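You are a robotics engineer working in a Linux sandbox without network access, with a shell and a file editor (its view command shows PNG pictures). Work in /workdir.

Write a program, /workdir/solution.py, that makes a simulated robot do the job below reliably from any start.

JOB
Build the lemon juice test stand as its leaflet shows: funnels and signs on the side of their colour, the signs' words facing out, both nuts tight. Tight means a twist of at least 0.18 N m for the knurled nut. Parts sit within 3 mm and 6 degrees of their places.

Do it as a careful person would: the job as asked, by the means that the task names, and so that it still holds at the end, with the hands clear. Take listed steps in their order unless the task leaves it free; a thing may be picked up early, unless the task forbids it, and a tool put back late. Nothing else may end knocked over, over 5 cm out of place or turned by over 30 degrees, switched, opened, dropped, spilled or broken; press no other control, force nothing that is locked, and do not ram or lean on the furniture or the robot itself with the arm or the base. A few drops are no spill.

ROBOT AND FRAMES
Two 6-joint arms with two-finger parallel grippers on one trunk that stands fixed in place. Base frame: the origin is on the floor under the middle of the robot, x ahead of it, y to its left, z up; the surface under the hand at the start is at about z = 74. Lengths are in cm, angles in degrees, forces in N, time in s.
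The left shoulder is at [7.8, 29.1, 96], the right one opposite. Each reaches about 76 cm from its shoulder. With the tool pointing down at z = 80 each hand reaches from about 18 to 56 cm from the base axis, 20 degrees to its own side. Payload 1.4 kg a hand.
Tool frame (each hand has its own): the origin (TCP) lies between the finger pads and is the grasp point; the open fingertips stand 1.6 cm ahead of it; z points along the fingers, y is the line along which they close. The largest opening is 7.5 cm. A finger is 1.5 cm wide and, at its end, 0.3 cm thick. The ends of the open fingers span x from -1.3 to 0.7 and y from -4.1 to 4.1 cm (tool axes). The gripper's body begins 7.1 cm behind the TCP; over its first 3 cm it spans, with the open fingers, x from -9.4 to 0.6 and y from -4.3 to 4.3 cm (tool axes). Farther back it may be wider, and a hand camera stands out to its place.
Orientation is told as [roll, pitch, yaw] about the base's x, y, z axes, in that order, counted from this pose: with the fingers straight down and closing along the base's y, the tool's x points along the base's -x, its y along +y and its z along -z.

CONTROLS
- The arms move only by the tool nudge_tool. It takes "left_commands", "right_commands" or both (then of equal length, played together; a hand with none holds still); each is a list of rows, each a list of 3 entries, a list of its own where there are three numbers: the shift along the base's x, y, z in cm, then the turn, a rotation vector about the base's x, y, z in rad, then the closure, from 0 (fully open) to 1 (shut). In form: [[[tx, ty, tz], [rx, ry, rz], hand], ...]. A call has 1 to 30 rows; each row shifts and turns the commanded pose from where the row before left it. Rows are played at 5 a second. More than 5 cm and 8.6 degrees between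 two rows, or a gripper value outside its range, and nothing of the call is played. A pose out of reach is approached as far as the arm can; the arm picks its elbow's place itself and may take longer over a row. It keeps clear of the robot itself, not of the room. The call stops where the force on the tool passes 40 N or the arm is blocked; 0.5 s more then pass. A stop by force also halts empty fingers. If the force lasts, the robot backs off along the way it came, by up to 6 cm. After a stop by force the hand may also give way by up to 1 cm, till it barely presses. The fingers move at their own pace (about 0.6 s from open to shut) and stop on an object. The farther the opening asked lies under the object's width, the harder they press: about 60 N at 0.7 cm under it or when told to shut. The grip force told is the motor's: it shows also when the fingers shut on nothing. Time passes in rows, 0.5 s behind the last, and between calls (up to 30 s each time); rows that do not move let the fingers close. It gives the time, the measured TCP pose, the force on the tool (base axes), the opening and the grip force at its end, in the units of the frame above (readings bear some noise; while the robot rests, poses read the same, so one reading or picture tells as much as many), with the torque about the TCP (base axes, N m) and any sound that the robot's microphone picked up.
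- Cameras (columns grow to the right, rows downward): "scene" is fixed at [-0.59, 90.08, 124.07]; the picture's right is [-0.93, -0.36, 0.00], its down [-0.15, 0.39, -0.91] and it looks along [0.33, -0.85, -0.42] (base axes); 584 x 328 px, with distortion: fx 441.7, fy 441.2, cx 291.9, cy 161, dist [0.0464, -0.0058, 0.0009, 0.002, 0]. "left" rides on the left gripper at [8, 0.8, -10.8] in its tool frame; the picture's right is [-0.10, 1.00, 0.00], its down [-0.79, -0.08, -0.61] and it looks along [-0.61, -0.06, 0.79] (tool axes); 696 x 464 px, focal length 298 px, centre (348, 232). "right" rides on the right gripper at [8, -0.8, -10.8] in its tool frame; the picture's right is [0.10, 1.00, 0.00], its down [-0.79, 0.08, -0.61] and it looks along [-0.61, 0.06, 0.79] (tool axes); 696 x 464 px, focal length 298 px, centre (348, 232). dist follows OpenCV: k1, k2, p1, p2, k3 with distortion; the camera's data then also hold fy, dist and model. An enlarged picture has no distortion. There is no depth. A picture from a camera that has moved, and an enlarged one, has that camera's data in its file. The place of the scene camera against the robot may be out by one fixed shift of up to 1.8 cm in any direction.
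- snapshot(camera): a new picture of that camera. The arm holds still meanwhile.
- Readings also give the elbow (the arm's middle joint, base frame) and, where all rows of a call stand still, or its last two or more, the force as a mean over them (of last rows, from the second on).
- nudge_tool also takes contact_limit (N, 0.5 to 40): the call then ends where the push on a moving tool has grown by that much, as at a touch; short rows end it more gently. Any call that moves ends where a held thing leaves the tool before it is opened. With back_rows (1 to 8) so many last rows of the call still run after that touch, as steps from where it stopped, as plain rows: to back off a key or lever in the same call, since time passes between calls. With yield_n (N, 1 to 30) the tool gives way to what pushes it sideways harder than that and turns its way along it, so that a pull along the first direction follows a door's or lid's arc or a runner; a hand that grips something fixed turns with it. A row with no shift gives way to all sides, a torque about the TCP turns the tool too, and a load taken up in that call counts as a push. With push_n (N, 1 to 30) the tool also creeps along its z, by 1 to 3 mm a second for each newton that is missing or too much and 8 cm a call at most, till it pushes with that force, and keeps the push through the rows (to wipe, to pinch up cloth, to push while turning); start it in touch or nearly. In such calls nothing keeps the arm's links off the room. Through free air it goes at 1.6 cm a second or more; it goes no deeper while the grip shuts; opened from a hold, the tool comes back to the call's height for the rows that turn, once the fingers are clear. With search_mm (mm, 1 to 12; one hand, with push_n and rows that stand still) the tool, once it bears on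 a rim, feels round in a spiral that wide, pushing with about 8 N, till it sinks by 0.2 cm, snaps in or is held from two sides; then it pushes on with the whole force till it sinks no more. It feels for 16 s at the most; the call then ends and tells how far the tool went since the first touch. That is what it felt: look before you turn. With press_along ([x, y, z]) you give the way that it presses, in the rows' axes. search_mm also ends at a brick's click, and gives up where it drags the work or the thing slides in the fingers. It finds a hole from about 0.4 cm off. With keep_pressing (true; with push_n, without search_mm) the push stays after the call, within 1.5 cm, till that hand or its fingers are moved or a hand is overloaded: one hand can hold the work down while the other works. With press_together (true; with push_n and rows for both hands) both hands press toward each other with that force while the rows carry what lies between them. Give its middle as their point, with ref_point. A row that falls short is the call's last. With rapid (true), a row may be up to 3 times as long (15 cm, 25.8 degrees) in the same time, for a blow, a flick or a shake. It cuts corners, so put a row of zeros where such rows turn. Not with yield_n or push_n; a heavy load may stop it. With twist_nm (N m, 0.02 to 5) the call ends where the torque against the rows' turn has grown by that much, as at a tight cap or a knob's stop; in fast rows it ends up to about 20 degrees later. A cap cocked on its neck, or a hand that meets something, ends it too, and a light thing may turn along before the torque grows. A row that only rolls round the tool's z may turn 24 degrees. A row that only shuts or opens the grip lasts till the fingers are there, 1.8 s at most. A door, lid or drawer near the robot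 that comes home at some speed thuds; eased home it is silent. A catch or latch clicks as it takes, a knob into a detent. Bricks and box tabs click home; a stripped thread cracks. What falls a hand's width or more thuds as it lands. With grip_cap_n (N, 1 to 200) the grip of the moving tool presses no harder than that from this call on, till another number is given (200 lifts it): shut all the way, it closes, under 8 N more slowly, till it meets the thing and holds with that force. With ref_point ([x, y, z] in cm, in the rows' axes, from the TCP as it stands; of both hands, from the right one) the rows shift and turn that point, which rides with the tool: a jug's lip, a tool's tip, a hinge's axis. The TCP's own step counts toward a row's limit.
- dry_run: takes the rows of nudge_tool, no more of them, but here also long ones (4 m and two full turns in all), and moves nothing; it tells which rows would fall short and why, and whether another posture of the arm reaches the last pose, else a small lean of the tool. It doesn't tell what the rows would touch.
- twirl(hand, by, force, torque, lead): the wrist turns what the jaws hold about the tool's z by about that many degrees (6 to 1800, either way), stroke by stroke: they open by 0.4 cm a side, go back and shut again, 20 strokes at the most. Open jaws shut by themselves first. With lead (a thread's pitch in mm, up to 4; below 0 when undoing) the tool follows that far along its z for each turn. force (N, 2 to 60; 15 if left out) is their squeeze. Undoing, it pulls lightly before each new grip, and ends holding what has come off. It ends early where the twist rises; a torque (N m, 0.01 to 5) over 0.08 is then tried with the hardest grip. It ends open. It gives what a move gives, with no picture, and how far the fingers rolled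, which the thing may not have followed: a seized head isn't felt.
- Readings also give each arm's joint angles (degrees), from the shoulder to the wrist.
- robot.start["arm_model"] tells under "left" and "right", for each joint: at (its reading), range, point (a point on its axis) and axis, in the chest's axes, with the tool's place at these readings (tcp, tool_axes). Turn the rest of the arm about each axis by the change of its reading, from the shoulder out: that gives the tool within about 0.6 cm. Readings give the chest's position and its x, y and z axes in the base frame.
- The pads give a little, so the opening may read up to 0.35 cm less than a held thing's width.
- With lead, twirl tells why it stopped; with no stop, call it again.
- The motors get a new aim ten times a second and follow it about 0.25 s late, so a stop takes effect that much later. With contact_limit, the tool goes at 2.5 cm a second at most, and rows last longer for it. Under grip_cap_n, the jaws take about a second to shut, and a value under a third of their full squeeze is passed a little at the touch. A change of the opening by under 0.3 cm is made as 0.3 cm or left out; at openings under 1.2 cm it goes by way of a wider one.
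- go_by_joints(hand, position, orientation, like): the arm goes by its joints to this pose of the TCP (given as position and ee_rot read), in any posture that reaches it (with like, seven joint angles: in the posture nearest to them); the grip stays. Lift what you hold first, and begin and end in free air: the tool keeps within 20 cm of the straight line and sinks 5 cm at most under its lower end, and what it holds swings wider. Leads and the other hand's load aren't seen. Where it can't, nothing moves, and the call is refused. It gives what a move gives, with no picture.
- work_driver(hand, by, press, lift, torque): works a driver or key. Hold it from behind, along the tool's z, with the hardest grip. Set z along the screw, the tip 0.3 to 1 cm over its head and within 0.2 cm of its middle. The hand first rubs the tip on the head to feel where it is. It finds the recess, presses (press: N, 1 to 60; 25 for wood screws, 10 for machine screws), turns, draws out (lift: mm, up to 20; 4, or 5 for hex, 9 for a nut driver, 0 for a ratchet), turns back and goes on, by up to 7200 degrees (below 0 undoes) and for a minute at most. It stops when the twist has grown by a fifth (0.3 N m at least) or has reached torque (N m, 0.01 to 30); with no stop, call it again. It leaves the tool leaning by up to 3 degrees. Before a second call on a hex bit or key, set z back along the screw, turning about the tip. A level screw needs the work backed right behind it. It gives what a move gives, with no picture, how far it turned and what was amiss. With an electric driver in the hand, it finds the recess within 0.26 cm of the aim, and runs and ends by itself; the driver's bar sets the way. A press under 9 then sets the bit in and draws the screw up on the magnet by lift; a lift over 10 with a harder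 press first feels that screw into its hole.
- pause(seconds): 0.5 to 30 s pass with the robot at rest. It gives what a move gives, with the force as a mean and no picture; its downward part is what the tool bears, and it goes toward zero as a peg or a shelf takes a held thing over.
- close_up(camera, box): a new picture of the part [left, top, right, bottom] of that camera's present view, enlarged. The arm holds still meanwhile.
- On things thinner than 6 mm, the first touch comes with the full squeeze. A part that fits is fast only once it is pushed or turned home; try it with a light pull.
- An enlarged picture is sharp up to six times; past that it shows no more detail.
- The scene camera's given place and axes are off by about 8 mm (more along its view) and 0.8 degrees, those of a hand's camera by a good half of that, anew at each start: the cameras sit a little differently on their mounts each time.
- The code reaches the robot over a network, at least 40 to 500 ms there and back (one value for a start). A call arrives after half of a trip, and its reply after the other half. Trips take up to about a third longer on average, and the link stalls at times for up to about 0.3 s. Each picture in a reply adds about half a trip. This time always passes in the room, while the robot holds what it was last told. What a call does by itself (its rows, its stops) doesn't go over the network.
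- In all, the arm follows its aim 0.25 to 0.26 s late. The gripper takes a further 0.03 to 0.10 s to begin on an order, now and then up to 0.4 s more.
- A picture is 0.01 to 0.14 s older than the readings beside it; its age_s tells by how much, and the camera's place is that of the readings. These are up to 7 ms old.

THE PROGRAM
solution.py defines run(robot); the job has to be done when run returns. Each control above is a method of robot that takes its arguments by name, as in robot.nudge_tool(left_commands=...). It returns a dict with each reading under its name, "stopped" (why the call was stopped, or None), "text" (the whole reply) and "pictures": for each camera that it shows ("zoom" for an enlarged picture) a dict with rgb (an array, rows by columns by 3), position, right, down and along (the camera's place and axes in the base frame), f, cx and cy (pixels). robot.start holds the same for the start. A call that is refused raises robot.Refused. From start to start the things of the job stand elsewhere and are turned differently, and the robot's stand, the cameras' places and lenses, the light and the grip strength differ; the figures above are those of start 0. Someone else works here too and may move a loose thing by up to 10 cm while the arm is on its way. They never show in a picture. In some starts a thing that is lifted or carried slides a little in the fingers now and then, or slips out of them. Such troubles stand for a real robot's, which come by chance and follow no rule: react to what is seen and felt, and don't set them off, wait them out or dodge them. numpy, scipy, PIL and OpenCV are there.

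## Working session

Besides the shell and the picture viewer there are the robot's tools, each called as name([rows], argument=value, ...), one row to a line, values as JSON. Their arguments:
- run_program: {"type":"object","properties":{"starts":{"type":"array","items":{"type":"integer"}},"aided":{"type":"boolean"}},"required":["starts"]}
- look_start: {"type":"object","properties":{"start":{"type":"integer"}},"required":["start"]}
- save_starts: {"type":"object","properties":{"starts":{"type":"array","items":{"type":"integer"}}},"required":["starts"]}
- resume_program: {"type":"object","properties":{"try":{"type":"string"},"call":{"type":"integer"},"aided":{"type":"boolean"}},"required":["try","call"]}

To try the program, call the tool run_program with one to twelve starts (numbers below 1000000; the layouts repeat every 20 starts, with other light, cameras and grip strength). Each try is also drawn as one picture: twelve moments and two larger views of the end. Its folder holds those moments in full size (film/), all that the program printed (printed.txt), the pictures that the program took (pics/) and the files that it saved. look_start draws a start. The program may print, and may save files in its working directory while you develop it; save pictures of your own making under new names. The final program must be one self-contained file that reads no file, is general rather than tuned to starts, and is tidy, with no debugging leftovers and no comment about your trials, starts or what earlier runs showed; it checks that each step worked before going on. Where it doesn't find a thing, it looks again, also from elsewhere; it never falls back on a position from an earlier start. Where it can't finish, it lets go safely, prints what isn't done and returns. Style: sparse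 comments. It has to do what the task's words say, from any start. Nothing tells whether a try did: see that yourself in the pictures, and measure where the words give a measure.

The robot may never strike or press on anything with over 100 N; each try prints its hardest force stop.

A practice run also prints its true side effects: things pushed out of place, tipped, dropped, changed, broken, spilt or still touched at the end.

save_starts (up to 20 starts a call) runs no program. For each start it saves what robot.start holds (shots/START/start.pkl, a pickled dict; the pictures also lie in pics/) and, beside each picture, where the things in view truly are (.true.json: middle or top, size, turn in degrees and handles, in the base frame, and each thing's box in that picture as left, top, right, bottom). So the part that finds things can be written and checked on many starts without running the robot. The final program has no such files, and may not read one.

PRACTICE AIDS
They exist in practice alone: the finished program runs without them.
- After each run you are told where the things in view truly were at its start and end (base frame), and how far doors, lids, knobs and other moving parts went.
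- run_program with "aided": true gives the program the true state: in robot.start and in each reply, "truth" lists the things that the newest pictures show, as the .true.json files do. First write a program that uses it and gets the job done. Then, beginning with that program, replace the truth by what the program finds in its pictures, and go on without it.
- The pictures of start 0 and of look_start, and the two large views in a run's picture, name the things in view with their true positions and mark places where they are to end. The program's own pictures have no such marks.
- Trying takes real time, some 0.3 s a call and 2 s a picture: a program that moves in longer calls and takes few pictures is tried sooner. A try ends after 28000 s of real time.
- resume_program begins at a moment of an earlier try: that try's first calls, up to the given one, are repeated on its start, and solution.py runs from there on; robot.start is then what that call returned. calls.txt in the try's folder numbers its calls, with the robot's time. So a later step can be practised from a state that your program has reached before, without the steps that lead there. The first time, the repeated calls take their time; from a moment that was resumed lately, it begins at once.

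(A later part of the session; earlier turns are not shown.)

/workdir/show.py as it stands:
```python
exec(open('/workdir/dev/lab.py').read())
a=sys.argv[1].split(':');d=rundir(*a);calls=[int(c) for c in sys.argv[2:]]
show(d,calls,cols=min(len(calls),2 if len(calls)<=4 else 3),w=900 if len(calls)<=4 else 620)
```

```bash
cd /workdir && cat src/h_plan.py src/e_room.py
```

```text
# ---------------------------------------------------------------- choosing grasps

TILTS = (-30, -15, 0, 7, 14, 21, 28, 35, 42, 49, 56, 63)
BACK_OFF, STAND_OFF = 4.0, 9.0
AIR = (shift(*np.transpose([(31, 0, 101), (37, 0, 105)]))[:, None] @ np.block([
    [Rotation.random(2500, random_state=0).as_matrix(), np.zeros((2500, 3, 1))],
    [np.zeros((2500, 1, 3)), np.ones((2500, 1, 1))]])).reshape(-1, 4, 4)


class Grasp:
    """A tool pose in a part's frame, the opening to come with, and the width between the pads."""

    def __init__(self, pose, opening, width, cost=0.0):
        self.pose, self.opening, self.width, self.cost = pose, opening, width, cost


def pinch(x, y, tips, depth, heading, tilt):
    """The tool pose with the fingertips down at the height tips, and their last stretch centred on x, y."""
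    face = grid(np.arange(-3, 0.61, 0.05), [0], np.arange(-1, 1.61, 0.05))
    face = apply(pointing(0, tilt), face[face[:, 0] >= finger_back(face[:, 2])])
    low = face[:, 2].min()
    ahead = face[face[:, 2] < low + depth, 0].mean() if tilt else 0.0
    return standing(x, y, tips, heading) @ shift(-ahead, 0, -low) @ pointing(0, tilt)


def make_grasps():
    def family(places, tips, depth, opening, width, cost=0.0, tilts=TILTS, best=None):
        level = {tilt: pinch(0, 0, tips, depth, 0, tilt) for tilt in tilts}
        return [Grasp(standing(x, y, 0, heading) @ level[tilt], opening, width, cost + (best is not None) * max(0, (best or 0) - tilt) / 10)
                for x, y, heading in places for tilt in tilts]

    def centred(step, first=0):
        return [(0, 0, heading) for heading in range(first, 360, step)]

    rim = [(4.08 * np.sin(np.radians(a)), -4.08 * np.cos(np.radians(a)), a + side)
           for a in range(45, 316, 15) for side in (0, 180)]
    along = [(x, 0, heading) for x in (-1.6, 0, 1.6) for heading in (0, 180)]
    by_foot = [Grasp(shift(z=4.6) @ turn(Y, 180) @ g.pose, g.opening, g.width)
               for g in family(along, 3.1, 1.5, 2.2, 0.4, tilts=(0, 21, 42, 49, 63))]
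    return dict(
        sign=family(centred(180, 90), 2.3, 1.8, 7.5, 5.6) + family(centred(180), 2.7, 1.8, 2.2, 0.4, 1.5) + by_foot,
        glass=family(centred(15), 4.8, 1.8, 6.4, 4.3) + family(centred(15), 6.3, 1.3, 6.4, 4.35, 2.0, (56, 63, 67)),
        post=family(centred(90), 7.5, 1.8, 3.8, 1.8),
        bridge=family(centred(180, 90), 0.3, 0.9, 7.5, 6.9, tilts=TILTS[2:]),
        nut=family(centred(15), 0.3, 1.2, 4.4, 2.55),
        funnel=family(rim, 4.55, 0.8, 2.2, 0.45, 1.0, TILTS[1:]) + family([(0, -5.8, 90)], 4.0, 1.4, 3.2, 1.4, 0, TILTS[4:], 35)
        + family([(0, -5.8, 270)], 4.0, 1.4, 3.2, 1.4, 0.5, TILTS[2:8], 35),
        sieve=family(centred(90), 1.6, 1.4, 3.2, 1.36),
        cone=family(centred(30, 15), 1.15, 1.0, 6.6, 4.65))


def make_pinch_lines():
    """Ways to pinch a part that lies anyhow: a frame whose y is the line of closing, the width, how far the tips may pass it."""
    def across(z, width, reach, step=15, first=0):
        return [(standing(0, 0, z, heading), width, reach) for heading in range(first, 360, step)]

    def by_faces(places, width, reach):
        return [(place @ turn(X, way), width, reach) for place in places for way in (-90, 90)]

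    return dict(
        sign=across(2.3, 5.6, 0.9, 180, 90) + across(2.3, 0.4, 0.6, 180),
        glass=across(3.6, 4.1, 1.0),
        post=across(6.2, 1.8, 0.9, 90),
        bridge=across(0.6, 5.6, 0.9, 180) + by_faces(shift(0, [-1.5, 1.5], 0.6), 1.2, 0.9),
        nut=across(0.9, 2.5, 0.7),
        funnel=across(0.9, 3.66, 0.8),
        sieve=across(2.4, 1.36, 0.6, 90) + by_faces(turn(Z, np.arange(0, 360, 15)) @ shift(3.3, 0, 0.65), 1.3, 0.8),
        cone=across(1.3, 4.7, 0.9))


def make_peeks(face):
    """Poses, in a part's frame, for an empty hand whose camera is to look along the z of one of its faces."""
    mount, found = nominal_mount(0), []
    for heading, slant, roll in itertools.product(range(0, 360, 45), (10, 28), range(0, 360, 45)):
        camera = face @ turn(Z, heading) @ turn(X, slant) @ turn(Z, roll) @ shift(z=-18) @ turn(X, -22)
        found.append(Grasp(camera @ inv(mount), FULL_OPENING, FULL_OPENING))
    return found


GRASPS, PINCH_LINES = make_grasps(), make_pinch_lines()
PEEKS = dict(cone=make_peeks(np.eye(4)), sign=make_peeks(shift(z=2.3) @ turn(X, -90)))


def rescue_grasps(part):
    """Grasps from above for a part that has fallen over."""
    found = []
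    for line, width, reach in PINCH_LINES[part.kind]:
        T = part.pose @ line
        closing = T[:3, 1].copy()
        level = np.cross(closing, [0, 0, 1]) + [1e-6, 0, 0]
        T[:3, :3] = np.column_stack([level, closing, np.cross(level, closing)]) / [norm(level), 1, norm(level)]
        reach = min(reach, T[2, 3] - TABLE - abs(closing[2]) * (width / 2 + 1) - 0.12)
        balls = hand_balls(0, width + 0.8)
        for tilt in TILTS if reach > 0 else ():
            pose = inv(part.pose) @ T @ pinch(0, 0, -reach, 2 * reach, 0, tilt)
            gaps = [solid.distance(apply(pose, balls[:, :3])) - balls[:, 3] for solid in part.shape.solids]
            if np.min(gaps) > 0.1:
                found.append(Grasp(pose, min(width + 2, FULL_OPENING), width, 1 + 4 * abs(closing[2])))
    return found


def effort(arm, tools, moves, easy_tilt=50):
    """How awkward these tool poses are, with the moves (lift, back) that go with them; inf where out of reach."""
    q = arm.joints(tools)
    room = leeway(q)
    able = room > 1
    for lift, back in moves:
        room[able] = np.minimum(room[able], leeway(arm.joints(shift(z=lift) @ tools[able] @ shift(z=-back))))
    tilt = 180 - lean_of(tools)
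    cost = 4 / np.maximum(room, 1) + (tilt / easy_tilt) ** 2 + (q[..., 4] / 60) ** 2 + (q[..., 5] / 150) ** 2 + (q[..., 0] / 90) ** 4
    cost += (np.maximum(56 - q[..., 2], 0) / 12) ** 2
    return np.where(room > 1.5, cost, np.inf)


def alike(tools, tool):
    return (norm(tools[..., :3, 3] - tool[:3, 3]) < 3) & ((tools[..., :3, :3] * tool[:3, :3]).sum((-1, -2)) > 2.95)


def passing_costs(givers, takers):
    """For each pair of grasps the cost of handing over from one to the other; inf where the hands would touch."""
    def gaps(holding, coming):
        balls = np.array([np.vstack([hand_balls(0, g.opening) - [0, 0, back, 0, 0] for back in (0, 1.5, 4, STAND_OFF)]
                                    + [hand_balls(0, g.width)]) for g in coming])
        points = apply(np.array([g.pose for g in coming]), balls[..., :3])
        sizes = balls[..., 3] + 1.0 * (1 - balls[..., 4])
        return np.array([np.min([solid.distance(apply(inv(T), points)) - sizes
                                 for solid, T in hand_solids(g.pose, g.width) + [(CAMERA, g.pose)]], (0, 2)) for g in holding])

    gap = np.minimum(gaps(givers, takers), gaps(takers, givers).T)
    facing = np.array([g.pose[:3, 2] for g in givers]) @ np.array([g.pose[:3, 2] for g in takers]).T
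    return np.where(gap > 0.45, 5 + facing + 0.7 / np.maximum(gap, 0.1), np.inf)


def meeting(room, part, arm, grasp, offers):
    """A pose in the air at which one arm holds the part and the other has one of the offered poses at it."""
    poses, moves = AIR @ shift(z=-part.shape.height / 2), [(0, STAND_OFF)]
    cost = effort(arm, poses @ grasp.pose, moves, 120)
    poses, cost = poses[np.isfinite(cost)], cost[np.isfinite(cost)]
    cost = cost[:, None] + effort(arm.mate, poses[:, None] @ np.array([g.pose for g in offers]), moves, 120)
    for hand, tool in part.setbacks:
        tools = poses[:, None] @ (grasp.pose if hand is arm else np.array([g.pose for g in offers]))
        cost += 3 * alike(tools, tool)
    for n, k in zip(*np.unravel_index(np.argsort(cost, axis=None)[:min(40, np.isfinite(cost).sum())], cost.shape)):
        gap, balls = 4, []
        for hand, g in ((arm, grasp), (arm.mate, offers[k])):
            q = hand.joints(poses[n] @ g.pose @ shift(z=[0, -STAND_OFF]))
            gap = min(gap, room.clearance(hand, q, g.opening, without=[part]).min())
            balls.append(room.balls(hand, q[:1], g.opening))
        (a, size_a), (b, size_b) = balls
        apart, links = norm(a[0, :, None] - b[0]) - size_a[:, None] - size_b, len(LINK_SIZES)
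        if gap > TRAVEL_GAP and min(apart[:links].min(), apart[:, :links].min()) > 3:
            return poses[n], offers[k]
    return None


class Planner:
    """Seeks the easiest way to take a part to one of the goals, by way of the table or the other hand if need be.

    A hold is an arm with a grasp; cost rates each hold at each pose: the part's own, the goals and the stops."""

    def __init__(self, room, part, goals):
        self.room, self.part, self.holder = room, part, room.holder(part)
        self.grasps = list(GRASPS[part.kind])
        if self.holder:
            self.grasps.append(Grasp(inv(self.holder.load[1]), self.holder.grasp.opening, self.holder.grasp.width))
        elif lean_of(part.pose) > 6:
            self.grasps += rescue_grasps(part)
        self.held, self.own = np.array([g.pose for g in self.grasps]), np.array([g.cost for g in self.grasps])
        self.moves, self.checked, self.meetings = [(lift_for(part), 0), (0, BACK_OFF)], set(), {}
        self.poses, self.first_stop = np.array([part.pose, *goals]), 1 + len(goals)
        self.poses[0, 2, 3] += max(TABLE - corners_of(part)[:, 2].min(), 0)
        self.cost = self.rate(self.poses)
        self.passing = np.full((2, len(self.grasps), len(self.grasps)), np.inf)

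    def rate(self, poses):
        tools = poses[:, None] @ self.held
        cost = np.stack([effort(arm, tools, self.moves) + self.own / 2 for arm in self.room.arms], 1)
        for arm, tool in self.part.setbacks:
            cost[:, self.room.arms.index(arm)] += 3 * alike(tools, tool)
        return cost

    def cheapest(self, changes):
        """The best series of steps (how, pose's index, arm, grasp), each but the last leading to a new hold."""
        cost, count = self.cost, len(self.grasps)
        have = cost[0].copy()
        if self.holder:
            have[:] = np.inf
            have[self.room.arms.index(self.holder), -1] = 0
        trails = {hold: [] if self.holder else [("pick", 0, *hold)] for hold in np.ndindex(have.shape)}
        best = np.inf, []
        for left in range(changes, -1, -1):
            total = have + cost[1:self.first_stop]
            n, a, g = np.unravel_index(total.argmin(), total.shape)
            if total[n, a, g] < best[0]:
                best = total[n, a, g], trails[a, g] + [("seat", n + 1, a, g)]
            if not left:
                return best
            put = (have + cost).reshape(len(cost), -1)
            put[:self.first_stop] = np.inf
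            by_table, by_air = put.min(1)[:, None, None] + cost + 3, (have[:, :, None] + self.passing)[::-1]
            further = {}
            for a, g in trails:
                n, giver = by_table[:, a, g].argmin(), by_air[a, :, g].argmin()
                if by_table[n, a, g] < by_air[a, giver, g]:
                    before = divmod(put[n].argmin(), count)
                    further[a, g] = trails[before] + [("table", n, *before), ("pick", n, a, g)]
                else:
                    further[a, g] = trails[1 - a, giver] + [("air", giver, a, g)]
            have, trails = np.minimum(by_table.min(0), by_air.min(1)), further
            have[:, len(GRASPS[self.part.kind]):] = np.inf

    def holds_up(self, how, n, a, g):
        """Strikes what would touch something in this step; tells if there was nothing new to check."""
        arm = self.room.arms[a]
        if how == "air":
            if (n, a, g) not in self.meetings:
                self.meetings[n, a, g] = meeting(self.room, self.part, arm.mate, self.grasps[n], [self.grasps[g]])
            if self.meetings[n, a, g] is None:
                self.passing[1 - a, n, g] = np.inf
            return self.meetings[n, a, g] is not None
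        if (n, a) in self.checked:
            return True
        self.checked.add((n, a))
        height = DEPTH[self.part.kind] + 0.3 if 0 < n < self.first_stop else self.part.shape.height / 2
        cameras, others = (self.poses[n] @ self.held @ arm.mount)[:, :3, 3], self.room.solids([self.part])
        for spot in apply(self.poses[n], ring(1.5, height, 4)):
            self.cost[n, a] += ~Eye(shift(*spot)).sees(cameras, others)
        least = self.part.margin * np.where(np.arange(len(self.grasps)) < len(GRASPS[self.part.kind]), 1, 0.6)
        for opening in {grasp.opening for grasp in self.grasps}:
            for lift, back in [(0, 0)] + self.moves:
                which = np.flatnonzero(np.isfinite(self.cost[n, a]) & [grasp.opening == opening for grasp in self.grasps])
                if len(which):
                    q = arm.joints(shift(z=lift) @ self.poses[n] @ self.held[which] @ shift(z=-back))
                    self.cost[n, a, which[self.room.clearance(arm, q, opening, without=[self.part]) < least[which]]] = np.inf
        return False

    def search(self, changes):
        while True:
            total, steps = self.cheapest(changes)
            if all([self.holds_up(*step) for step in steps]):
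                return total, steps

    def steps(self):
        """A list of (how, arm, grasp, the part's pose)."""
        if self.part.kind == "nut":
            self.cost[1:] += (180 - lean_of(self.poses[1:, None] @ self.held))[:, None] / 4
        total, steps = self.search(0)
        stops = free_poses(self.room, self.part) if total > 5 and self.part.kind != "sign" else []
        if stops:
            self.poses, self.cost = np.vstack([self.poses, stops]), np.vstack([self.cost, self.rate(np.array(stops))])
            total, steps = self.search(2)
        standard = len(GRASPS[self.part.kind])
        usable = [standard] if self.holder else np.flatnonzero(np.isfinite(self.cost[0]).any(0))
        for givers in (usable, np.arange(standard)):
            if total > (8 if self.part.kind == "sign" or givers is usable else 100) and len(givers):
                self.passing[:, givers, :standard] = passing_costs([self.grasps[g] for g in givers], self.grasps[:standard])
                total, steps = self.search(4)
        if not steps:
            raise NoWay(f"no grasp gets the {self.part.name} to its place")
        self.total = total #dev
        return [(how, self.room.arms[a], self.grasps[g], self.meetings[n, a, g][0] if how == "air" else self.poses[n])
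                for how, n, a, g in steps]


def within_grasp(room, part, poses):
    """Those of the poses from which a hand could take the part."""
    found = []
    for pose in poses:
        planner = Planner(room, Part(part.kind, pose), [])
        planner.part.margin = 1.0
        for a in range(2):
            planner.holds_up("pick", 0, a, 0)
        if np.isfinite(planner.cost).any():
            found.append(pose)
    return found


def lift_for(part):
    return dict(sign=3.0, post=3.6).get(part.kind, max(2.5, DEPTH[part.kind] + 1.4))


def turned(pose, period, step=15):
    return [pose @ turn(Z, angle) for angle in np.arange(0, 360, period or step)]


def free_poses(room, part, margin=2.2, keep_out=(), count=14):
    """Free places on the table for a part, well spread, in many headings."""
    front, _, right, left = room.table
    places = grid(np.arange(max(front, 22), 60, 1.5), np.arange(right, left, 1.5), [TABLE])
    yaws = np.arange(0, 360, 15) + yaw_of(part.pose)
    long = part.kind == "bridge"
    outline = grid(np.arange(-14, 15, 2), (-2.8, 0, 2.8), [0]) if long else ring(part.shape.radius, 0, 12)
    outline = np.vstack([outline, np.zeros(3)])
    poses = standing(*places.T[:, :, None], yaws[:12] if long else yaws[:1]).reshape(-1, 4, 4)
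    points = apply(poses, outline)
    gap = np.minimum(points[..., 0] - front + 1.0, np.minimum(points[..., 1] - right, left - points[..., 1]) - 3).min(1)
    for solid, T in room.solids([part]) + room.fixtures + list(keep_out):
        points[..., 2] = np.clip(apply(T, solid.corners)[:, 2].mean(), TABLE, TABLE + 5)
        gap = np.minimum(gap, solid.gap(T, points, 5).min(1))
        poses, points, gap = poses[gap > margin], points[gap > margin], gap[gap > margin]
    worth = gap - 0.15 * np.abs(poses[:, 0, 3] - 35) - 0.06 * np.abs(poses[:, 1, 3])
    found = []
    while len(found) < count * (4 if long else 1) and np.isfinite(worth).any():
        found.append(poses[worth.argmax()])
        d = step_to(found[-1], poses)
        worth[(norm(d[:, :2]) < 6) & (np.abs(d[:, 5]) < 20)] = -np.inf
    return [T for pose in found for T in turned(pose, 180 * long)]


# ---------------------------------------------------------------- keeping clear of things

BODY = [(block((-30, 16.6), (-42, 42), (60, 88)), np.eye(4)), (drum((4, 60), (4, 140)), np.eye(4))]
BODY += [(drum((6.5, 60), (6.5, 100)), shift(6, y)) for y in (-30, 30)]
LINK_SIZES = [5.5, 4.4, 4.0, 4.0, 4.0, 4.0, 4.2, 4.6, 4.5]
TIP_ALLOWANCE = 0.8
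TRAVEL_GAP = 2.5


def walls(right, left):
    return [(block((-40, 130), ys, (60, 170)), np.eye(4)) for ys in ((right - 30, right), (left, left + 30))]


class Room:
    """What is known to stand where, and ways for an arm through it."""

    def __init__(self, robot):
        self.robot = robot
        self.arms = left, right = [Arm(robot, "left"), Arm(robot, "right")]
        left.mate, right.mate = right, left
        self.parts = []
        self.walls = walls(-43, 43)
        self.fixtures = [(block((18, 100), (-70, 70), (60, 89)), np.eye(4))]

    def holder(self, part):
        return next((arm for arm in self.arms if arm.load and arm.load[0] is part), None)

    def solids(self, without=()):
        return [s for p in self.parts if p not in without and not self.holder(p) for s in p.solids()]

    @staticmethod
    def balls(arm, q, opening, load=None):
        elbow, pitch, wrist, tool = (shift(*arm.errors[6:9]) @ T for T in chain(arm.side, q + arm.errors[:6]))
        hand = hand_balls(arm.side, opening)
        centres = [elbow[:, None, :3, 3], apply(pitch, grid([0], [0], np.linspace(0, -23, 5))),
                   apply(wrist, [[0, 0, 0], [-7.2, 0, 0]]), apply(elbow, [[0, 0, -8]]), apply(tool, hand[:, :3])]
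        radii = [LINK_SIZES, hand[:, 3] - TIP_ALLOWANCE * hand[:, 4]]
        if load:
            part, held = load
            centres.append(apply(tool @ held, part.shape.skin))
            radii.append(np.zeros(len(part.shape.skin)))
        return np.concatenate(centres, 1), np.concatenate(radii)

    def gaps(self, arm, q, opening, load=None, without=(), partner=False):
        """For each posture the gap to each thing, counted up to 4 cm."""
        centres, radii = self.balls(arm, np.atleast_2d(q), opening, load)
        found = [(centres[..., 2] - TABLE - radii).min(1)]
        for solid, T in self.solids(without) + self.fixtures + self.walls + BODY:
            found.append((solid.gap(T, centres, radii + 4) - radii).min(1))
        if partner:
            mate = arm.mate
            there, sizes = self.balls(mate, mate.q[None], mate.opening, mate.load)
            mine, theirs = (np.flatnonzero((r > 1.6) | (np.arange(len(r)) % 3 == 0)) for r in (radii, sizes))
            found.append((norm(centres[:, mine, None] - there[0, theirs]) - radii[mine, None] - sizes[theirs]).min((1, 2)) - 2)
        return np.minimum(np.stack(found, 1), 4)

    def clearance(self, *posture, **options):
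        return self.gaps(*posture, **options).min(1)

    @staticmethod
    def waypoints(arm, ends):
        """Postures to go by: above the ends, drawn back as far as reach demands; high over the table; round the ends."""
        above, rng = [], np.random.default_rng(1)
        for q, height in itertools.product(ends, (3, 6, 10, 15, 21)):
            ways = arm.joints(standing(0, 0, height, q[0]) @ shift(-np.arange(0, 20, 2)) @ turn(Z, -q[0]) @ arm.tool_at(q))
            above += list(ways[leeway(ways) > 1][:1])
        places = shift(*rng.uniform([24, -10, 94], [46, 42, 112], (200, 3)).T * [[1], [arm.side], [1]])
        high = arm.joints(places @ pointing(rng.uniform(-60, 60, 200), rng.uniform(0, 45, 200)))
        steps = rng.normal(size=(80, 6)) * [4, 4, 4, 8, 8, 12] + [0, 0, 5, 0, 0, 0]
        round_ends = [np.vstack([moved(T, steps), T @ shift(z=-np.arange(2, 14, 3))]) for T in arm.tool_at(ends)]
        return np.reshape(above, (-1, 6)), high, arm.joints(np.vstack(round_ends))

    def route(self, arm, goal):
        """The shortest chain of joint moves that keeps clear; near its ends it may be as close to things as they are."""
        ends = np.array([arm.q, goal])
        close = self.gaps(arm, ends, arm.opening, arm.load, partner=True)
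        close = np.minimum(close, np.maximum(close.min(1, keepdims=True), 0.8))

        def free(q):
            away = norm(arm.tool_at(q)[:, None, :3, 3] - arm.tool_at(ends)[:, :3, 3])
            need = np.minimum((close + widening * away[..., None]).min(1), TRAVEL_GAP) - 0.3
            return (self.gaps(arm, q, arm.opening, arm.load, partner=True) > need).all(1)

        def blocked(a, b):
            q = np.linspace(nodes[a], nodes[b], int(np.abs(nodes[b] - nodes[a]).max() / 2) + 2)
            return not (free(q[::4]).all() and free(q).all())

        groups = self.waypoints(arm, ends)
        for count, widening in ((1, 0.2), (1, 0.08), (3, 0.08)):
            nodes = np.vstack(groups[:count])
            nodes = nodes[leeway(nodes) > 1]
            nodes = np.vstack([ends, nodes[free(nodes)] if len(nodes) else nodes])
            lengths, passed = np.abs(nodes[:, None] - nodes).max(-1) + 3, set()
            for _ in range(1500):
                following, path = dijkstra(lengths, indices=1, return_predecessors=True)[1], [0]
                while following[path[-1]] >= 0:
                    path.append(following[path[-1]])
                if len(path) < 2:
                    break
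                for a, b in set(zip(path, path[1:])) - passed:
                    if blocked(a, b):
                        lengths[a, b] = lengths[b, a] = np.inf
                        break
                    passed.add((a, b))
                else:
                    return nodes[path[1:]]
        raise NoWay("no free way for the arm")

    def travel(self, arm, goal):
        if not np.isfinite(goal).all():
            raise NoWay("a pose is out of reach")
        if np.abs(goal - arm.q).max() > 0.5:
            reply = arm.follow(self.route(arm, goal), 2.4 if arm.load else 3.0)
            if reply["stopped"] or norm(step_to(arm.tool, arm.tool_at(goal)) * [1, 1, 1, 0.3, 0.3, 0.3]) > 3:
                raise Trouble(reply["stopped"] or "the arm did not get there")

    def park(self, arm):
        postures = np.array([[swing * arm.side, -5, 92, 80, 0, swing * arm.side] for swing in (16, 8, 0)], float)
        goal = postures[np.argmax(self.clearance(arm, postures, arm.opening) > TRAVEL_GAP)]
        if np.abs(goal - arm.q).max() > 4:
            self.travel(arm, goal)

    def look(self, arm, points=None):
        """A picture; with points, an enlarged one of the region they span."""
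        hands = [s for a in self.arms for s in hand_solids(a.tool, a.width)]
        box = None
        if points is not None:
            seen = apply(inv(arm.tool @ arm.camera_mount()), points)
            uv = seen[:, :2] / np.maximum(seen[:, 2:], 1) * 298 + [348, 232]
            half = np.clip((np.ptp(uv, axis=0) / [1.5, 1]).max() / 2 + 12, 42, 232) * np.array([1.5, 1])
            middle = np.clip((uv.min(0) + uv.max(0)) / 2, half, [696, 464] - half)
            if half[1] < 200:
                box = [int(round(v)) for v in (*(middle - half), *(middle + half))]
        if box is None:
            return View(self.robot.snapshot(camera=arm.name)["pictures"][arm.name], arm, hands)
        return View(self.robot.close_up(camera=arm.name, box=box)["pictures"]["zoom"], arm, hands)

    def viewpoints(self, arm, point, distances, count=1500, tilts=(-8, 48), partner=False):
        """Free postures whose camera has the point in the clear upper part of its picture."""
        rng = np.random.default_rng(0)
        bearing = np.degrees(np.arctan2(point[1] - 30 * arm.side, point[0] - 6))
        R = pointing(bearing + rng.uniform(-65, 65, count), rng.uniform(*tilts, count))
        R = R @ turn(X, rng.uniform(-15, 15, count))
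        ray = turn(Y, rng.uniform(-14, 14, count)) @ turn(X, rng.uniform(17, 25, count))
        seen = (R @ arm.camera_mount() @ ray @ shift(z=rng.uniform(*distances, count)))[:, :3, 3]
        q = arm.joints(shift(*(point - seen).T) @ R)
        q = q[(leeway(q) > 3) & (np.abs(q[:, 0]) < 85) & (q[:, 1] > -40)]
        return q[self.clearance(arm, q, arm.opening, arm.load, partner=partner) > TRAVEL_GAP] if len(q) else q
```

```bash
cd /workdir && cat src/d_vision.py src/g_find.py
```

```text
# ---------------------------------------------------------------- fitting shapes to pictures

def sample(image, uv):
    uv = np.asarray(uv, np.float32)
    flat = uv.reshape(-1, 2)
    padded = np.resize(flat, (-(-len(flat) // 1000), 1000, 2))
    out = cv2.remap(image, padded, None, cv2.INTER_LINEAR, borderMode=cv2.BORDER_REPLICATE)
    return out.reshape((-1,) + image.shape[2:])[:len(flat)].reshape(uv.shape[:-1] + image.shape[2:])


class Eye:
    """A hand's camera at some pose."""
    f, centre, size = 298.0, np.array([347.5, 231.5]), np.array([696, 464])

    def __init__(self, pose):
        self.set_pose(pose)

    def set_pose(self, pose):
        self.pose, self.inverse, self.eye = pose, inv(pose), pose[:3, 3]

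    def project(self, points):
        p = apply(self.inverse, points)
        return p[..., :2] / np.maximum(p[..., 2:], 0.5) * self.f + self.centre

    def inside(self, uv, border=3):
        return ((uv > border) & (uv < self.size - 1 - border)).all(-1)

    def sees(self, points, solids, slack=-0.15):
        seen = np.ones(len(points), bool)
        for solid, T in solids:
            back = inv(T)
            seen &= ~solid.hides(apply(back, self.eye), apply(back, points), -slack)
        return seen

    def scale(self, point):
        return self.f / norm(point - self.eye)


class View(Eye):
    """A picture of a hand's camera, with the place it was taken from."""

    def __init__(self, picture, arm, hands):
        super().__init__(arm.tool @ arm.camera_mount())
        self.rgb, self.size = picture["rgb"], np.array(picture["rgb"].shape[1::-1])
        self.f, self.centre = picture["f"], np.array([picture["cx"], picture["cy"]]) - 0.5
        self.arm, self.posture, self.hands = arm, arm.q, hands

    def smooth(self):
        return cv2.GaussianBlur(self.rgb.astype(np.float32), (0, 0), 0.7)


class Fit:
    """Finds the pose at which a shape's edges lie on the edges in some views.

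    The pose may depart from the guess by spread @ z, with z of unit variance.
    """

    def __init__(self, shape, guess, spread, views, others=(), search=True):
        self.shape, self.guess, self.views = shape, guess, views
        self.spread = np.diag(spread) if np.ndim(spread) == 1 else spread
        self.blockers = [list(others) + v.hands for v in views]
        self.images = [v.smooth() for v in views]
        starts = [(np.zeros(6), 2)] + [(z, 0) for z in (self.search() if search else [])]
        self.worth, self.match, self.weakest, self.z, self.count = max(
            (self.refine(*start) for start in starts), key=lambda fit: fit[0] - 0.003 * fit[3] @ fit[3])
        self.pose = self.pose_at(self.z)
        self.good = self.match > 0.47 and self.weakest > 0.25 and self.count > 15

    def pose_at(self, z):
        return moved(self.guess, z @ self.spread.T)

    def samples(self, T):
        """For each view, the visible edge samples in the shape's frame."""
        found = []
        for view, blockers in zip(self.views, self.blockers):
            eye = apply(inv(T), view.eye)
            E = self.shape.outline(eye)
            for solid in self.shape.solids:
                E = E[~solid.hides(eye, E[:, :3], -0.04)]
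            P = apply(T, E[:, :3])
            found.append(E[view.inside(view.project(P), 5) & view.sees(P, blockers, -0.1)])
        return found

    @staticmethod
    def across(view, T, E):
        u = view.project(apply(T, E[:, :3]))
        t = view.project(apply(T, E[:, :3] + 0.01 * E[:, 3:])) - u
        t /= norm(t)[..., None] + 1e-12
        return u, t[..., ::-1] * [1, -1]

    def search(self):
        rng = np.random.default_rng(0)
        sets = [(v, E[::len(E) // 70 + 1]) for v, E in zip(self.views, self.samples(self.guess)) if len(E) > 8]
        if not sets:
            return []
        maps = [self.edge_maps(v) for v, _ in sets]
        zs = np.vstack([np.zeros(6), rng.normal(size=(2500, 6)) * 1.15])
        for blur, keep in ((2.6, 40), (1.6, 12), (0.9, 1)):
            poses, score = self.pose_at(zs), 0
            for (view, E), (zoom, layers) in zip(sets, maps):
                u, n = self.across(view, poses, E)
                layer = np.round(np.arctan2(n[..., 1], n[..., 0]) * 8 / np.pi).astype(int) % 8
                soft = cv2.GaussianBlur(cv2.dilate(layers, np.ones((3, 3)), iterations=int(blur)), (0, 0), blur)
                pixel = np.clip(np.round((u + 0.5) * zoom - 0.5), 0, np.array(soft.shape[1::-1]) - 1).astype(int)
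                score = score + soft[pixel[..., 1], pixel[..., 0], layer].sum(1)
            score = score / sum(len(E) for _, E in sets) - 0.003 * (zs ** 2).sum(1)
            best = zs[np.argsort(-score)[:keep]]
            jitter = min(0.4, 0.09 * blur / np.abs(self.spread[:3]).max())
            zs = np.vstack([best, best[rng.integers(keep, size=1200)] + rng.normal(size=(1200, 6)) * jitter])
        return best

    def edge_maps(self, view):
        zoom = min(1.0, 10 / view.scale(self.guess[:3, 3]))
        image = cv2.resize(view.smooth(), None, fx=zoom, fy=zoom, interpolation=cv2.INTER_AREA)
        gy, gx = np.gradient(np.log(image + 15), axis=(0, 1))
        xx, xy, yy = (gx * gx).sum(-1), (gx * gy).sum(-1), (gy * gy).sum(-1)
        strength, way = np.sqrt(xx + yy), np.arctan2(2 * xy, xx - yy)
        facing = np.maximum(np.cos(way[..., None] - np.arange(8, dtype=np.float32) * np.float32(np.pi / 4)), 0)
        return zoom, (strength ** 2 / (strength ** 2 + 0.06 ** 2))[..., None] * facing

    def nearest_edges(self, image, u, n, reach):
        s = np.arange(-reach - 1, reach + 1.01, 0.5)
        along = n[:, ::-1] * [1, -1]
        line = sum(sample(image, (u + k * along)[:, None] + s[:, None] * n[:, None]) for k in (-2, -0.7, 0.7, 2)) / 4
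        step = norm(line[:, 2:] - line[:, :-2])
        contrast = step / (norm(line[:, 1:-1]) + 25)
        s, rows = s[1:-1], np.arange(len(u))
        peak = (step[:, 1:-1] >= step[:, :-2]) & (step[:, 1:-1] >= step[:, 2:])
        worth = np.sqrt(contrast[:, 1:-1]) * np.exp(-(s[1:-1] / reach) ** 2) * peak
        i = worth.argmax(1) + 1
        a, b, c = step[rows, i - 1], step[rows, i], step[rows, i + 1]
        offset = s[i] + 0.25 * np.clip((a - c) / np.minimum(a - 2 * b + c, -1e-6), -1, 1)
        strength = contrast[rows, i] * (worth.max(1) > 0)
        return offset, strength ** 2 / (strength ** 2 + 0.02 ** 2)

    @staticmethod
    def doubled(E, u, n, scale):
        """Which samples lie, in the picture, on another edge of the shape."""
        apart = u[:, None] - u
        close = (np.abs((apart * n[:, None]).sum(-1)) < 1.5) & (norm(apart) < 0.45 * scale) & (np.abs(n @ n.T) > 0.95)
        return (close & (norm(E[:, None, :3] - E[:, :3]) > 1)).any(1)

    def refine(self, z, skip):
        """Gives the fit's worth, the share of edges that match in all and in the weakest way, z and the number of samples."""
        for width in (0.3, 0.22, 0.15, 0.1, 0.07, 0.07)[skip:]:
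            poses = self.pose_at(z + np.vstack([np.zeros(6), 1e-3 * np.eye(6)]))
            rows, seen = [], []
            for view, image, E in zip(self.views, self.images, self.samples(poses[0])):
                if len(E):
                    u, n = self.across(view, poses, E)
                    scale = view.scale(poses[0, :3, 3])
                    reach = max(width * scale, 1.5 + 8 * width)
                    offset, weight = self.nearest_edges(image, u[0], n[0], reach)
                    slope = ((u[1:] - u[0]) * n[0]).sum(-1).T / 1e-3
                    noise = np.hypot(0.5, 0.015 * scale)
                    rows.append(np.column_stack([slope / noise, offset / noise, weight, np.full(len(E), reach / noise / 4)]))
                    seen.append((E, u[0], n[0], scale))
            if not rows:
                return 0.0, 0.0, 0.0, z, 0
            rows = np.vstack(rows)
            A, b, weight, soft = rows[:, :6], rows[:, 6], rows[:, 7], rows[:, 8]
            dz = np.zeros(6)
            for _ in range(5):
                w = 0.3 * weight / (1 + ((b - A @ dz) / soft) ** 2)
                H = A.T @ (A * w[:, None]) + np.eye(6)
                dz = np.linalg.solve(H, A.T @ (w * b) - z)
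            z = z + dz
        hits = weight * np.exp(-0.5 * ((b - A @ dz) / 1.5) ** 2)
        weakest = eigh(A.T @ (A * hits[:, None]) + 10 * np.eye(6), A.T @ A + 10 * np.eye(6))[0][0]
        worth = (hits * (1 - 0.6 * np.concatenate([self.doubled(*edges) for edges in seen]))).mean() + 0.5 * weakest
        return worth, hits.mean(), weakest, z, len(rows)


def spread_in(frame_pose, pose, sigmas):
    """A spread given along the axes of, and about the origin of, another frame."""
    R, arm = frame_pose[:3, :3], pose[:3, 3] - frame_pose[:3, 3]
    L = np.zeros((6, 6))
    L[:3, :3], L[3:, 3:] = R, R
    L[:3, 3:] = np.radians(np.cross(R.T, arm).T)
    return L * sigmas


# ---------------------------------------------------------------- finding things by colour

ANY = 9.0
# Ranges of log red/green, log blue/green and log green, each less that of the table's wood.
COLOURS = dict(
    table=((-0.05, 0.07), (-0.12, 0.07), (-ANY, ANY)),
    red=((0.35, ANY), (-0.15, ANY), (-ANY, ANY)),
    blue=((-ANY, -0.3), (0.45, ANY), (-ANY, ANY)),
    cone=((-ANY, -0.03), (-ANY, -0.4), (-ANY, ANY)),
    nut=((-0.12, 0.45), (-ANY, -0.14), (-ANY, ANY)),
    bridge=((0.03, 0.26), (0.02, 0.28), (-1.3, -0.15)),
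    post=((0.08, 0.32), (-0.12, 0.24), (-ANY, -0.5)),
    sieve=((-0.27, -0.1), (0.2, 0.45), (-0.9, ANY)),
    slab=((-0.27, -0.1), (0.2, 0.45), (-0.9, ANY)),
    glass=((-0.24, -0.025), (0.05, 0.4), (-0.8, ANY)))
COLOURS["rack"] = COLOURS["table"]
RACK_SIGNS, RACK_POSTS = (4.4, -3.15, 1.4), (3.6, 2.65, 0.4)


def likeness(tint, colour):
    low, high = np.array(COLOURS[colour], np.float32).T
    return np.clip(0.5 + (np.minimum(tint - low, high - tint) / np.float32([0.03, 0.04, 0.2])).min(-1), 0, 1)


def wood_of(views):
    points = grid(np.arange(36, 62, 1.5), np.arange(-42, 52, 1.5), [TABLE])
    tints = []
    for view in views:
        uv = view.project(points)
        tints.append(chroma(sample(view.rgb, uv[view.inside(uv) & view.sees(points, view.hands, 0.5)])))
    return np.median(np.vstack(tints), 0)


def uncovered(view, solids, area=None):
    """1 where the picture shows none of the solids, none of the hands and nothing beyond the area."""
    mask = np.ones(view.rgb.shape[:2], np.uint8)
    if area:
        v, u = np.indices(mask.shape)
        rays = np.dstack([u - view.centre[0], v - view.centre[1], np.full(u.shape, view.f)]) @ view.pose[:3, :3].T
        x, y, _ = (view.eye + rays * (TABLE - view.eye[2]) / np.minimum(rays[..., 2:], -1)).transpose(2, 0, 1)
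        mask[(x < area[0]) | (x > area[1]) | (y < area[2]) | (y > area[3])] = 0
    for solid, T in view.hands + solids:
        corners = apply(T, solid.corners)
        if apply(view.inverse, corners)[:, 2].max() > 1:
            cv2.fillConvexPoly(mask, cv2.convexHull(view.project(corners).round().astype(np.int32)), 0)
    mask[[0, -1]] = mask[:, [0, -1]] = 0
    return cv2.erode(mask, np.ones((5, 5))).astype(np.float32)


class Poll:
    """Asks the views that have a point in sight whether they see a colour there."""

    def __init__(self, views, colour, solids, area=None):
        self.views, self.maps = views, []
        for view in views:
            mask = uncovered(view, solids, area)
            self.maps.append(np.dstack([likeness(chroma(view.smooth()) - view.arm.wood, colour) * mask, mask]))

    def __call__(self, points):
        """The share of the views that do, and the number of views."""
        both = sum(sample(m, np.clip(v.project(points), -9, 999)) for v, m in zip(self.views, self.maps))
        return both[..., 0] / (both[..., 1] + 0.05), both[..., 1]

    def share(self, points):
        share, seen = self(points)
        return (share * seen).sum() / seen.sum() if seen.sum() >= 3 else np.nan


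def peaks(poll, spots, area, solids, count, apart):
    """The likeliest places (score, x, y) in an area for a thing with these spots of colour."""
    xs, ys = np.arange(area[0], area[1], 0.5), np.arange(area[2], area[3], 0.5)
    cells = grid(xs, ys, [TABLE])
    likely = poll(cells[:, None] + spots[::len(spots) // 3 + 1])[0].mean(1) > 0.15
    score = np.zeros(len(cells))
    if likely.any():
        share, seen = poll(cells[likely, None] + spots)
        score[likely] = (share.mean(1) - 0.5 * share.std(1)) * (seen.mean(1) > 0.7)
    for solid, T in solids:
        score[solid.distance(apply(inv(T), cells + [0, 0, 1])) < 0.6] = 0
    score = ndimage.gaussian_filter(score.reshape(len(xs), len(ys)), 1).ravel()
    found = []
    for _ in range(count):
        near = norm(cells - cells[score.argmax()]) < apart
        top = np.maximum(score - 0.85 * score.max(), 0) * near + 1e-12
        found.append((score.max(), *(top @ cells[:, :2] / top.sum())))
        score[near] = 0
    return found


def share_seen(view, shape, pose, solids):
    points = apply(pose, shape.outline(apply(inv(pose), view.eye))[::3, :3])
    return (view.inside(view.project(points)) & view.sees(points, view.hands + solids)).mean()


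def best_views(views, shape, pose, solids, count):
    return sorted(views, key=lambda view: -share_seen(view, shape, pose, solids) ** 3 * view.scale(pose[:3, 3]))[:count]


def tab_yaw(poll, pose):
    yaws = np.arange(0, 360, 3.0)
    tab = grid((-0.4, 0.4), (-5.0, -5.8), [4.9])
    share, body = (poll(apply(standing(*pose[:3, 3], yaws), tab * [wide, 1, 1]))[0] for wide in (1, 4))
    return yaws[ndimage.gaussian_filter1d(share.mean(1) - 0.4 * body.mean(1), 1.5, mode="wrap").argmax()]


def find_bridge(views, area, solids):
    xs, ys = np.arange(area[0], area[1], 0.4), np.arange(area[2], area[3], 0.4)
    cells = grid(xs, ys, [TABLE + BRIDGE_TOP])
    share, _ = Poll(views, "bridge", solids)(cells)
    labels, count = ndimage.label(ndimage.binary_opening(share.reshape(len(xs), len(ys)) > 0.5, iterations=2))
    labels, _ = ndimage.label(ndimage.binary_dilation(labels, iterations=5))
    inside = labels.ravel() * (share > 0.5)
    if not count or np.bincount(inside)[1:].max() < 300:
        return None
    points = cells[inside == np.bincount(inside)[1:].argmax() + 1, :2]
    middle, size, angle = cv2.minAreaRect(points.astype(np.float32))
    guess = standing(*middle, TABLE, angle + 90 * (size[1] > size[0]))
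    fit = Fit(SHAPES["bridge"], guess, [0.5, 0.5, 0.05, 0, 0, 2], best_views(views, SHAPES["bridge"], guess, solids, 3), solids)
    return fit.pose if fit.match > 0.25 else None


def find_rack(views, area, solids):
    spots = grid([0], (-1.5, 0, 1.5), (3.0, 5.6))
    found = [peaks(Poll(views, colour, solids), spots, area, solids, 3, 5) for colour in ("red", "blue")]
    best = None
    for red, blue in itertools.product(*found):
        between = np.subtract(blue[1:], red[1:])
        if min(red[0], blue[0]) > 0.15 and abs(norm(between) - 2 * RACK_SIGNS[0]) < 2.5:
            guess = standing(*np.add(red[1:], blue[1:]) / 2, TABLE, np.degrees(np.arctan2(*between[::-1])))
            guess = guess @ shift(y=-RACK_SIGNS[1])
            shape = joined(("rack", np.zeros(3)), *((kind, T[:3, 3]) for kind, _, T in rack_seats()))
            fit = Fit(shape, guess, [0.6, 0.8, 0.05, 0, 0, 5], best_views(views, shape, guess, solids, 4), solids)
            if fit.match > (best.match if best else 0.2):
                best = fit
    return best and best.pose


def rack_seats():
    return [(kind, colour, shift(s * x, y, z))
            for kind, colours, (x, y, z) in (("sign", ("red", "blue"), RACK_SIGNS), ("post", (None, None), RACK_POSTS))
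            for s, colour in zip((-1, 1), colours)]


def find_table(views):
    """The table's bounds: front, back, right and left."""
    xs, ys = np.arange(10, 115, 0.5), np.arange(-80, 85, 0.5)
    share, _ = Poll(views, "table", [])(grid(xs, ys, [TABLE]))
    wood = ndimage.binary_opening(share.reshape(len(xs), len(ys)) > 0.45, iterations=2)
    rows, columns = xs[wood.sum(1) > 50], ys[wood.sum(0) > 30]
    return rows.min(), rows.max(), columns.min(), columns.max()


def find_leaflet(views, slab):
    """The leaflet's stand, found by its white lower edge on the wood."""
    solids = Part("slab", slab).solids()
    paper, wood = Poll(views, "slab", solids), Poll(views, "table", solids)
    rim = [(y, 0.6) for y in range(-20, 21, 4)] + [(y, up) for y in (-20.3, 20.3) for up in (3, 6)]
    beside = [(y, -0.7) for y in range(-20, 21, 4)] + [(y, up) for y in (-22, 22) for up in (0.5, 2, 4)]
    rim, beside = (np.array([on_leaflet(*place) for place in places]) for places in (rim, beside))
    best = grid(slab[0, 3] + np.arange(6, 32), slab[1, 3] + np.arange(-24, 25, 2), np.arange(-24, 25, 4))
    for _ in range(2):
        poses = standing(best[:, 0], best[:, 1], TABLE, best[:, 2])
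        score = paper(apply(poses, rim))[0].mean(1) + wood(apply(poses, beside))[0].mean(1)
        best = best[score.argmax()] + grid(np.arange(-1, 1.1, 0.25), np.arange(-3, 3.1, 0.5), np.arange(-4, 5))
    guess, shape = poses[score.argmax()], SHAPES["leaflet"]
    say('leaflet', score.max()) #dev
    return Fit(shape, guess, [0.4, 0.7, 0.1, 0, 0.7, 1], best_views(views, shape, guess, solids, 4), solids).pose


def find_loose(views, part, area, table, solids, count=1):
    """Poses at which upright parts like this one stand on the table."""
    shape, poses = part.shape, []
    poll = Poll(views, part.colour, solids, table if part.kind == "glass" else None)
    for score, x, y in peaks(poll, shape.spots, area, solids, count + 2, 1.6 * shape.radius):
        guess = standing(x, y)
        if part.kind == "funnel":
            guess = standing(x, y, TABLE, tab_yaw(poll, guess))
        spread = [0.35, 0.35, 0.03, 0, 0, dict(funnel=4, cone=10).get(part.kind, 0)]
        fit = Fit(shape, guess, spread, best_views(views, shape, guess, solids, 3), solids)
        say('      cand', part.name, round(score, 2), round(fit.match, 2), round(fit.weakest, 2), fit.count, fit.pose[:2, 3]) #dev
        if score > 0.35 and fit.match > 0.27 and score + fit.match > 0.85:
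            poses.append((score + fit.match, fit.pose))
    return [pose for _, pose in sorted(poses, key=lambda found: -found[0])[:count]]



def look_alike(colour, other):
    a, b = np.array(COLOURS[colour]), np.array(COLOURS[other])
    return (np.maximum(a[:, 0], b[:, 0]) < np.minimum(a[:, 1], b[:, 1])).all() and other != "rack"


def colour_votes(room, part, views):
    """A score for points: 1 where all views show the part's colour, below 0 where they show bare table."""
    twins = [p for p in room.parts if not look_alike(part.colour, p.colour)] + [part]
    area = np.add(room.table, (1, -1, 1, -1)).tolist() if look_alike(part.colour, "slab") else None
    maps = []
    for view in views:
        like = likeness(chroma(view.smooth()) - view.arm.wood, part.colour)
        maps.append(like * uncovered(view, room.solids(twins) + room.fixtures, area)
                    - 0.5 * (1 - like) * uncovered(view, room.solids([part])))
    return lambda points: sum(sample(m, np.clip(v.project(points), -9, 999)) for v, m in zip(views, maps)) / len(views)


def tumbled(votes, shape, table, count, standing_up=False):
    """Unlike poses, in any attitude or standing on the table, at which a shape gathers the most votes."""
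    rng = np.random.default_rng(0)
    heights = [shape.height / 2] if standing_up else np.arange(0.4, 21, 1.0)
    cells = grid(np.arange(table[0] - 2, table[1], 0.8), np.arange(table[2], table[3], 0.8), np.add(TABLE, heights))
    weights = np.maximum(votes(cells) - 0.25, 0).astype(float) ** 3
    if not weights.any():
        return []
    free = np.array([1, 1, 0, 0, 0, 1] if standing_up else [1] * 6)
    poses = shift(*cells[rng.choice(len(cells), 500 if standing_up else 1500, p=weights / weights.sum())].T)
    poses[:, :3, :3] = Rotation.from_quat(rng.normal(size=(len(poses), 4)) * [*free[3:], 1]).as_matrix()
    body, scores = apply(inv(shape.middle), shape.body), np.full(len(poses), -np.inf)
    for size in np.geomspace(1, 0.1, 60):
        steps = rng.normal(size=(len(poses), 6)) * size * rng.random((len(poses), 1)) * free
        tried = shift(*(poses[:, :3, 3] + 0.3 * norm(body).max() * steps[:, :3]).T)
        tried[:, :3, :3] = Rotation.from_rotvec(0.5 * steps[:, 3:]).as_matrix() @ poses[:, :3, :3]
        height = apply(tried, body)[..., 2].min(1) - TABLE - 0.1
        tried[:, 2, 3] -= np.minimum(height, 0)
        score = votes(apply(tried, body)).mean(1) - 0.01 * np.clip(height, 0, 2)
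        poses[score > scores], scores = tried[score > scores], np.maximum(score, scores)
    found = []
    while len(found) < count and scores.max() > 0.15:
        best = poses[scores.argmax()]
        found.append(best @ inv(shape.middle))
        along = (poses[:, :3, :3] * best[:3, :3]).sum(1) > 0.9
        scores[(norm(poses[:, :3, 3] - best[:3, 3]) < 2) & along[:, Z] & (along[:, X] | (shape.period < 180))] = 0
    return found


def overturned(shape, pose):
    return pose @ shape.middle @ turn(X, 180) @ inv(shape.middle)


def laid_down(shape, pose):
    """The nearest pose at which a shape lies on the table with one of its sides."""
    normals = Solid(shape.corners).planes[:, :3] @ pose[:3, :3].T
    side = normals[normals[:, 2].argmin()]
    axis = np.cross(side, [0, 0, -1])
    tip = axis / max(norm(axis), 1e-9) * np.degrees(np.arccos(min(-side[2], 1)))
    pose = moved(pose @ shape.middle, np.r_[0, 0, 0, tip]) @ inv(shape.middle)
    return shift(z=TABLE - apply(pose, shape.corners)[:, 2].min()) @ pose


SIGN_TURNS = SHAPES["sign"].middle @ turn(Y, [0, 0, 180, 180]) @ turn(Z, [0, 180, 0, 180]) @ inv(SHAPES["sign"].middle)


def read_sign(view, pose):
    """Of a sign's four like poses the one that agrees with the face in view, and whether that face has the words."""
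    xs, scores = np.arange(-2.2, 2.3, 0.1), []
    for T in pose @ SIGN_TURNS:
        words, foot = (apply(T, grid(xs, [-0.2], zs)) for zs in (np.arange(1.4, 4.3, 0.1), np.arange(0.3, 1.0, 0.1)))
        words, foot = (sample(view.smooth(), view.project(p)).min(-1) for p in (words, foot))
        white = 1.3 * np.median(words) + 25
        scores.append((words > white).mean() - 2 * (foot > white).mean() if apply(inv(T), view.eye)[Y] < 0 else 0.07)
    say('    words', np.array(scores)) #dev
    return pose @ SIGN_TURNS[np.argmax(scores)], max(scores) > 0.07
```

```bash
cd /workdir && python3 show.py 48:113 49 51 53 55; ls runs/048_start113 | head -80 | tr '\n' ' '
```

```text
calls.txt ck_0046_survey.pkl film film.png fits.pkl log.pkl p11.png p13.png p15.png p17.png p19.png p2.png p21.png p24.png p26.png p28.png p3.png p30.png p32.png p34.png p36.png p39.png p40.png p42.png p43.png p45.png p46.png p49.png p5.png p51.png p53.png p55.png p57.png p59.png p6.png p61.png p63.png p65.png p67.png p69.png p71.png p73.png p75.png p77.png p79.png p81.png p83.png p85.png p87.png p89.png p9.png p91.png p93.png p95.png pics printed.txt say.txt solution.py 
```

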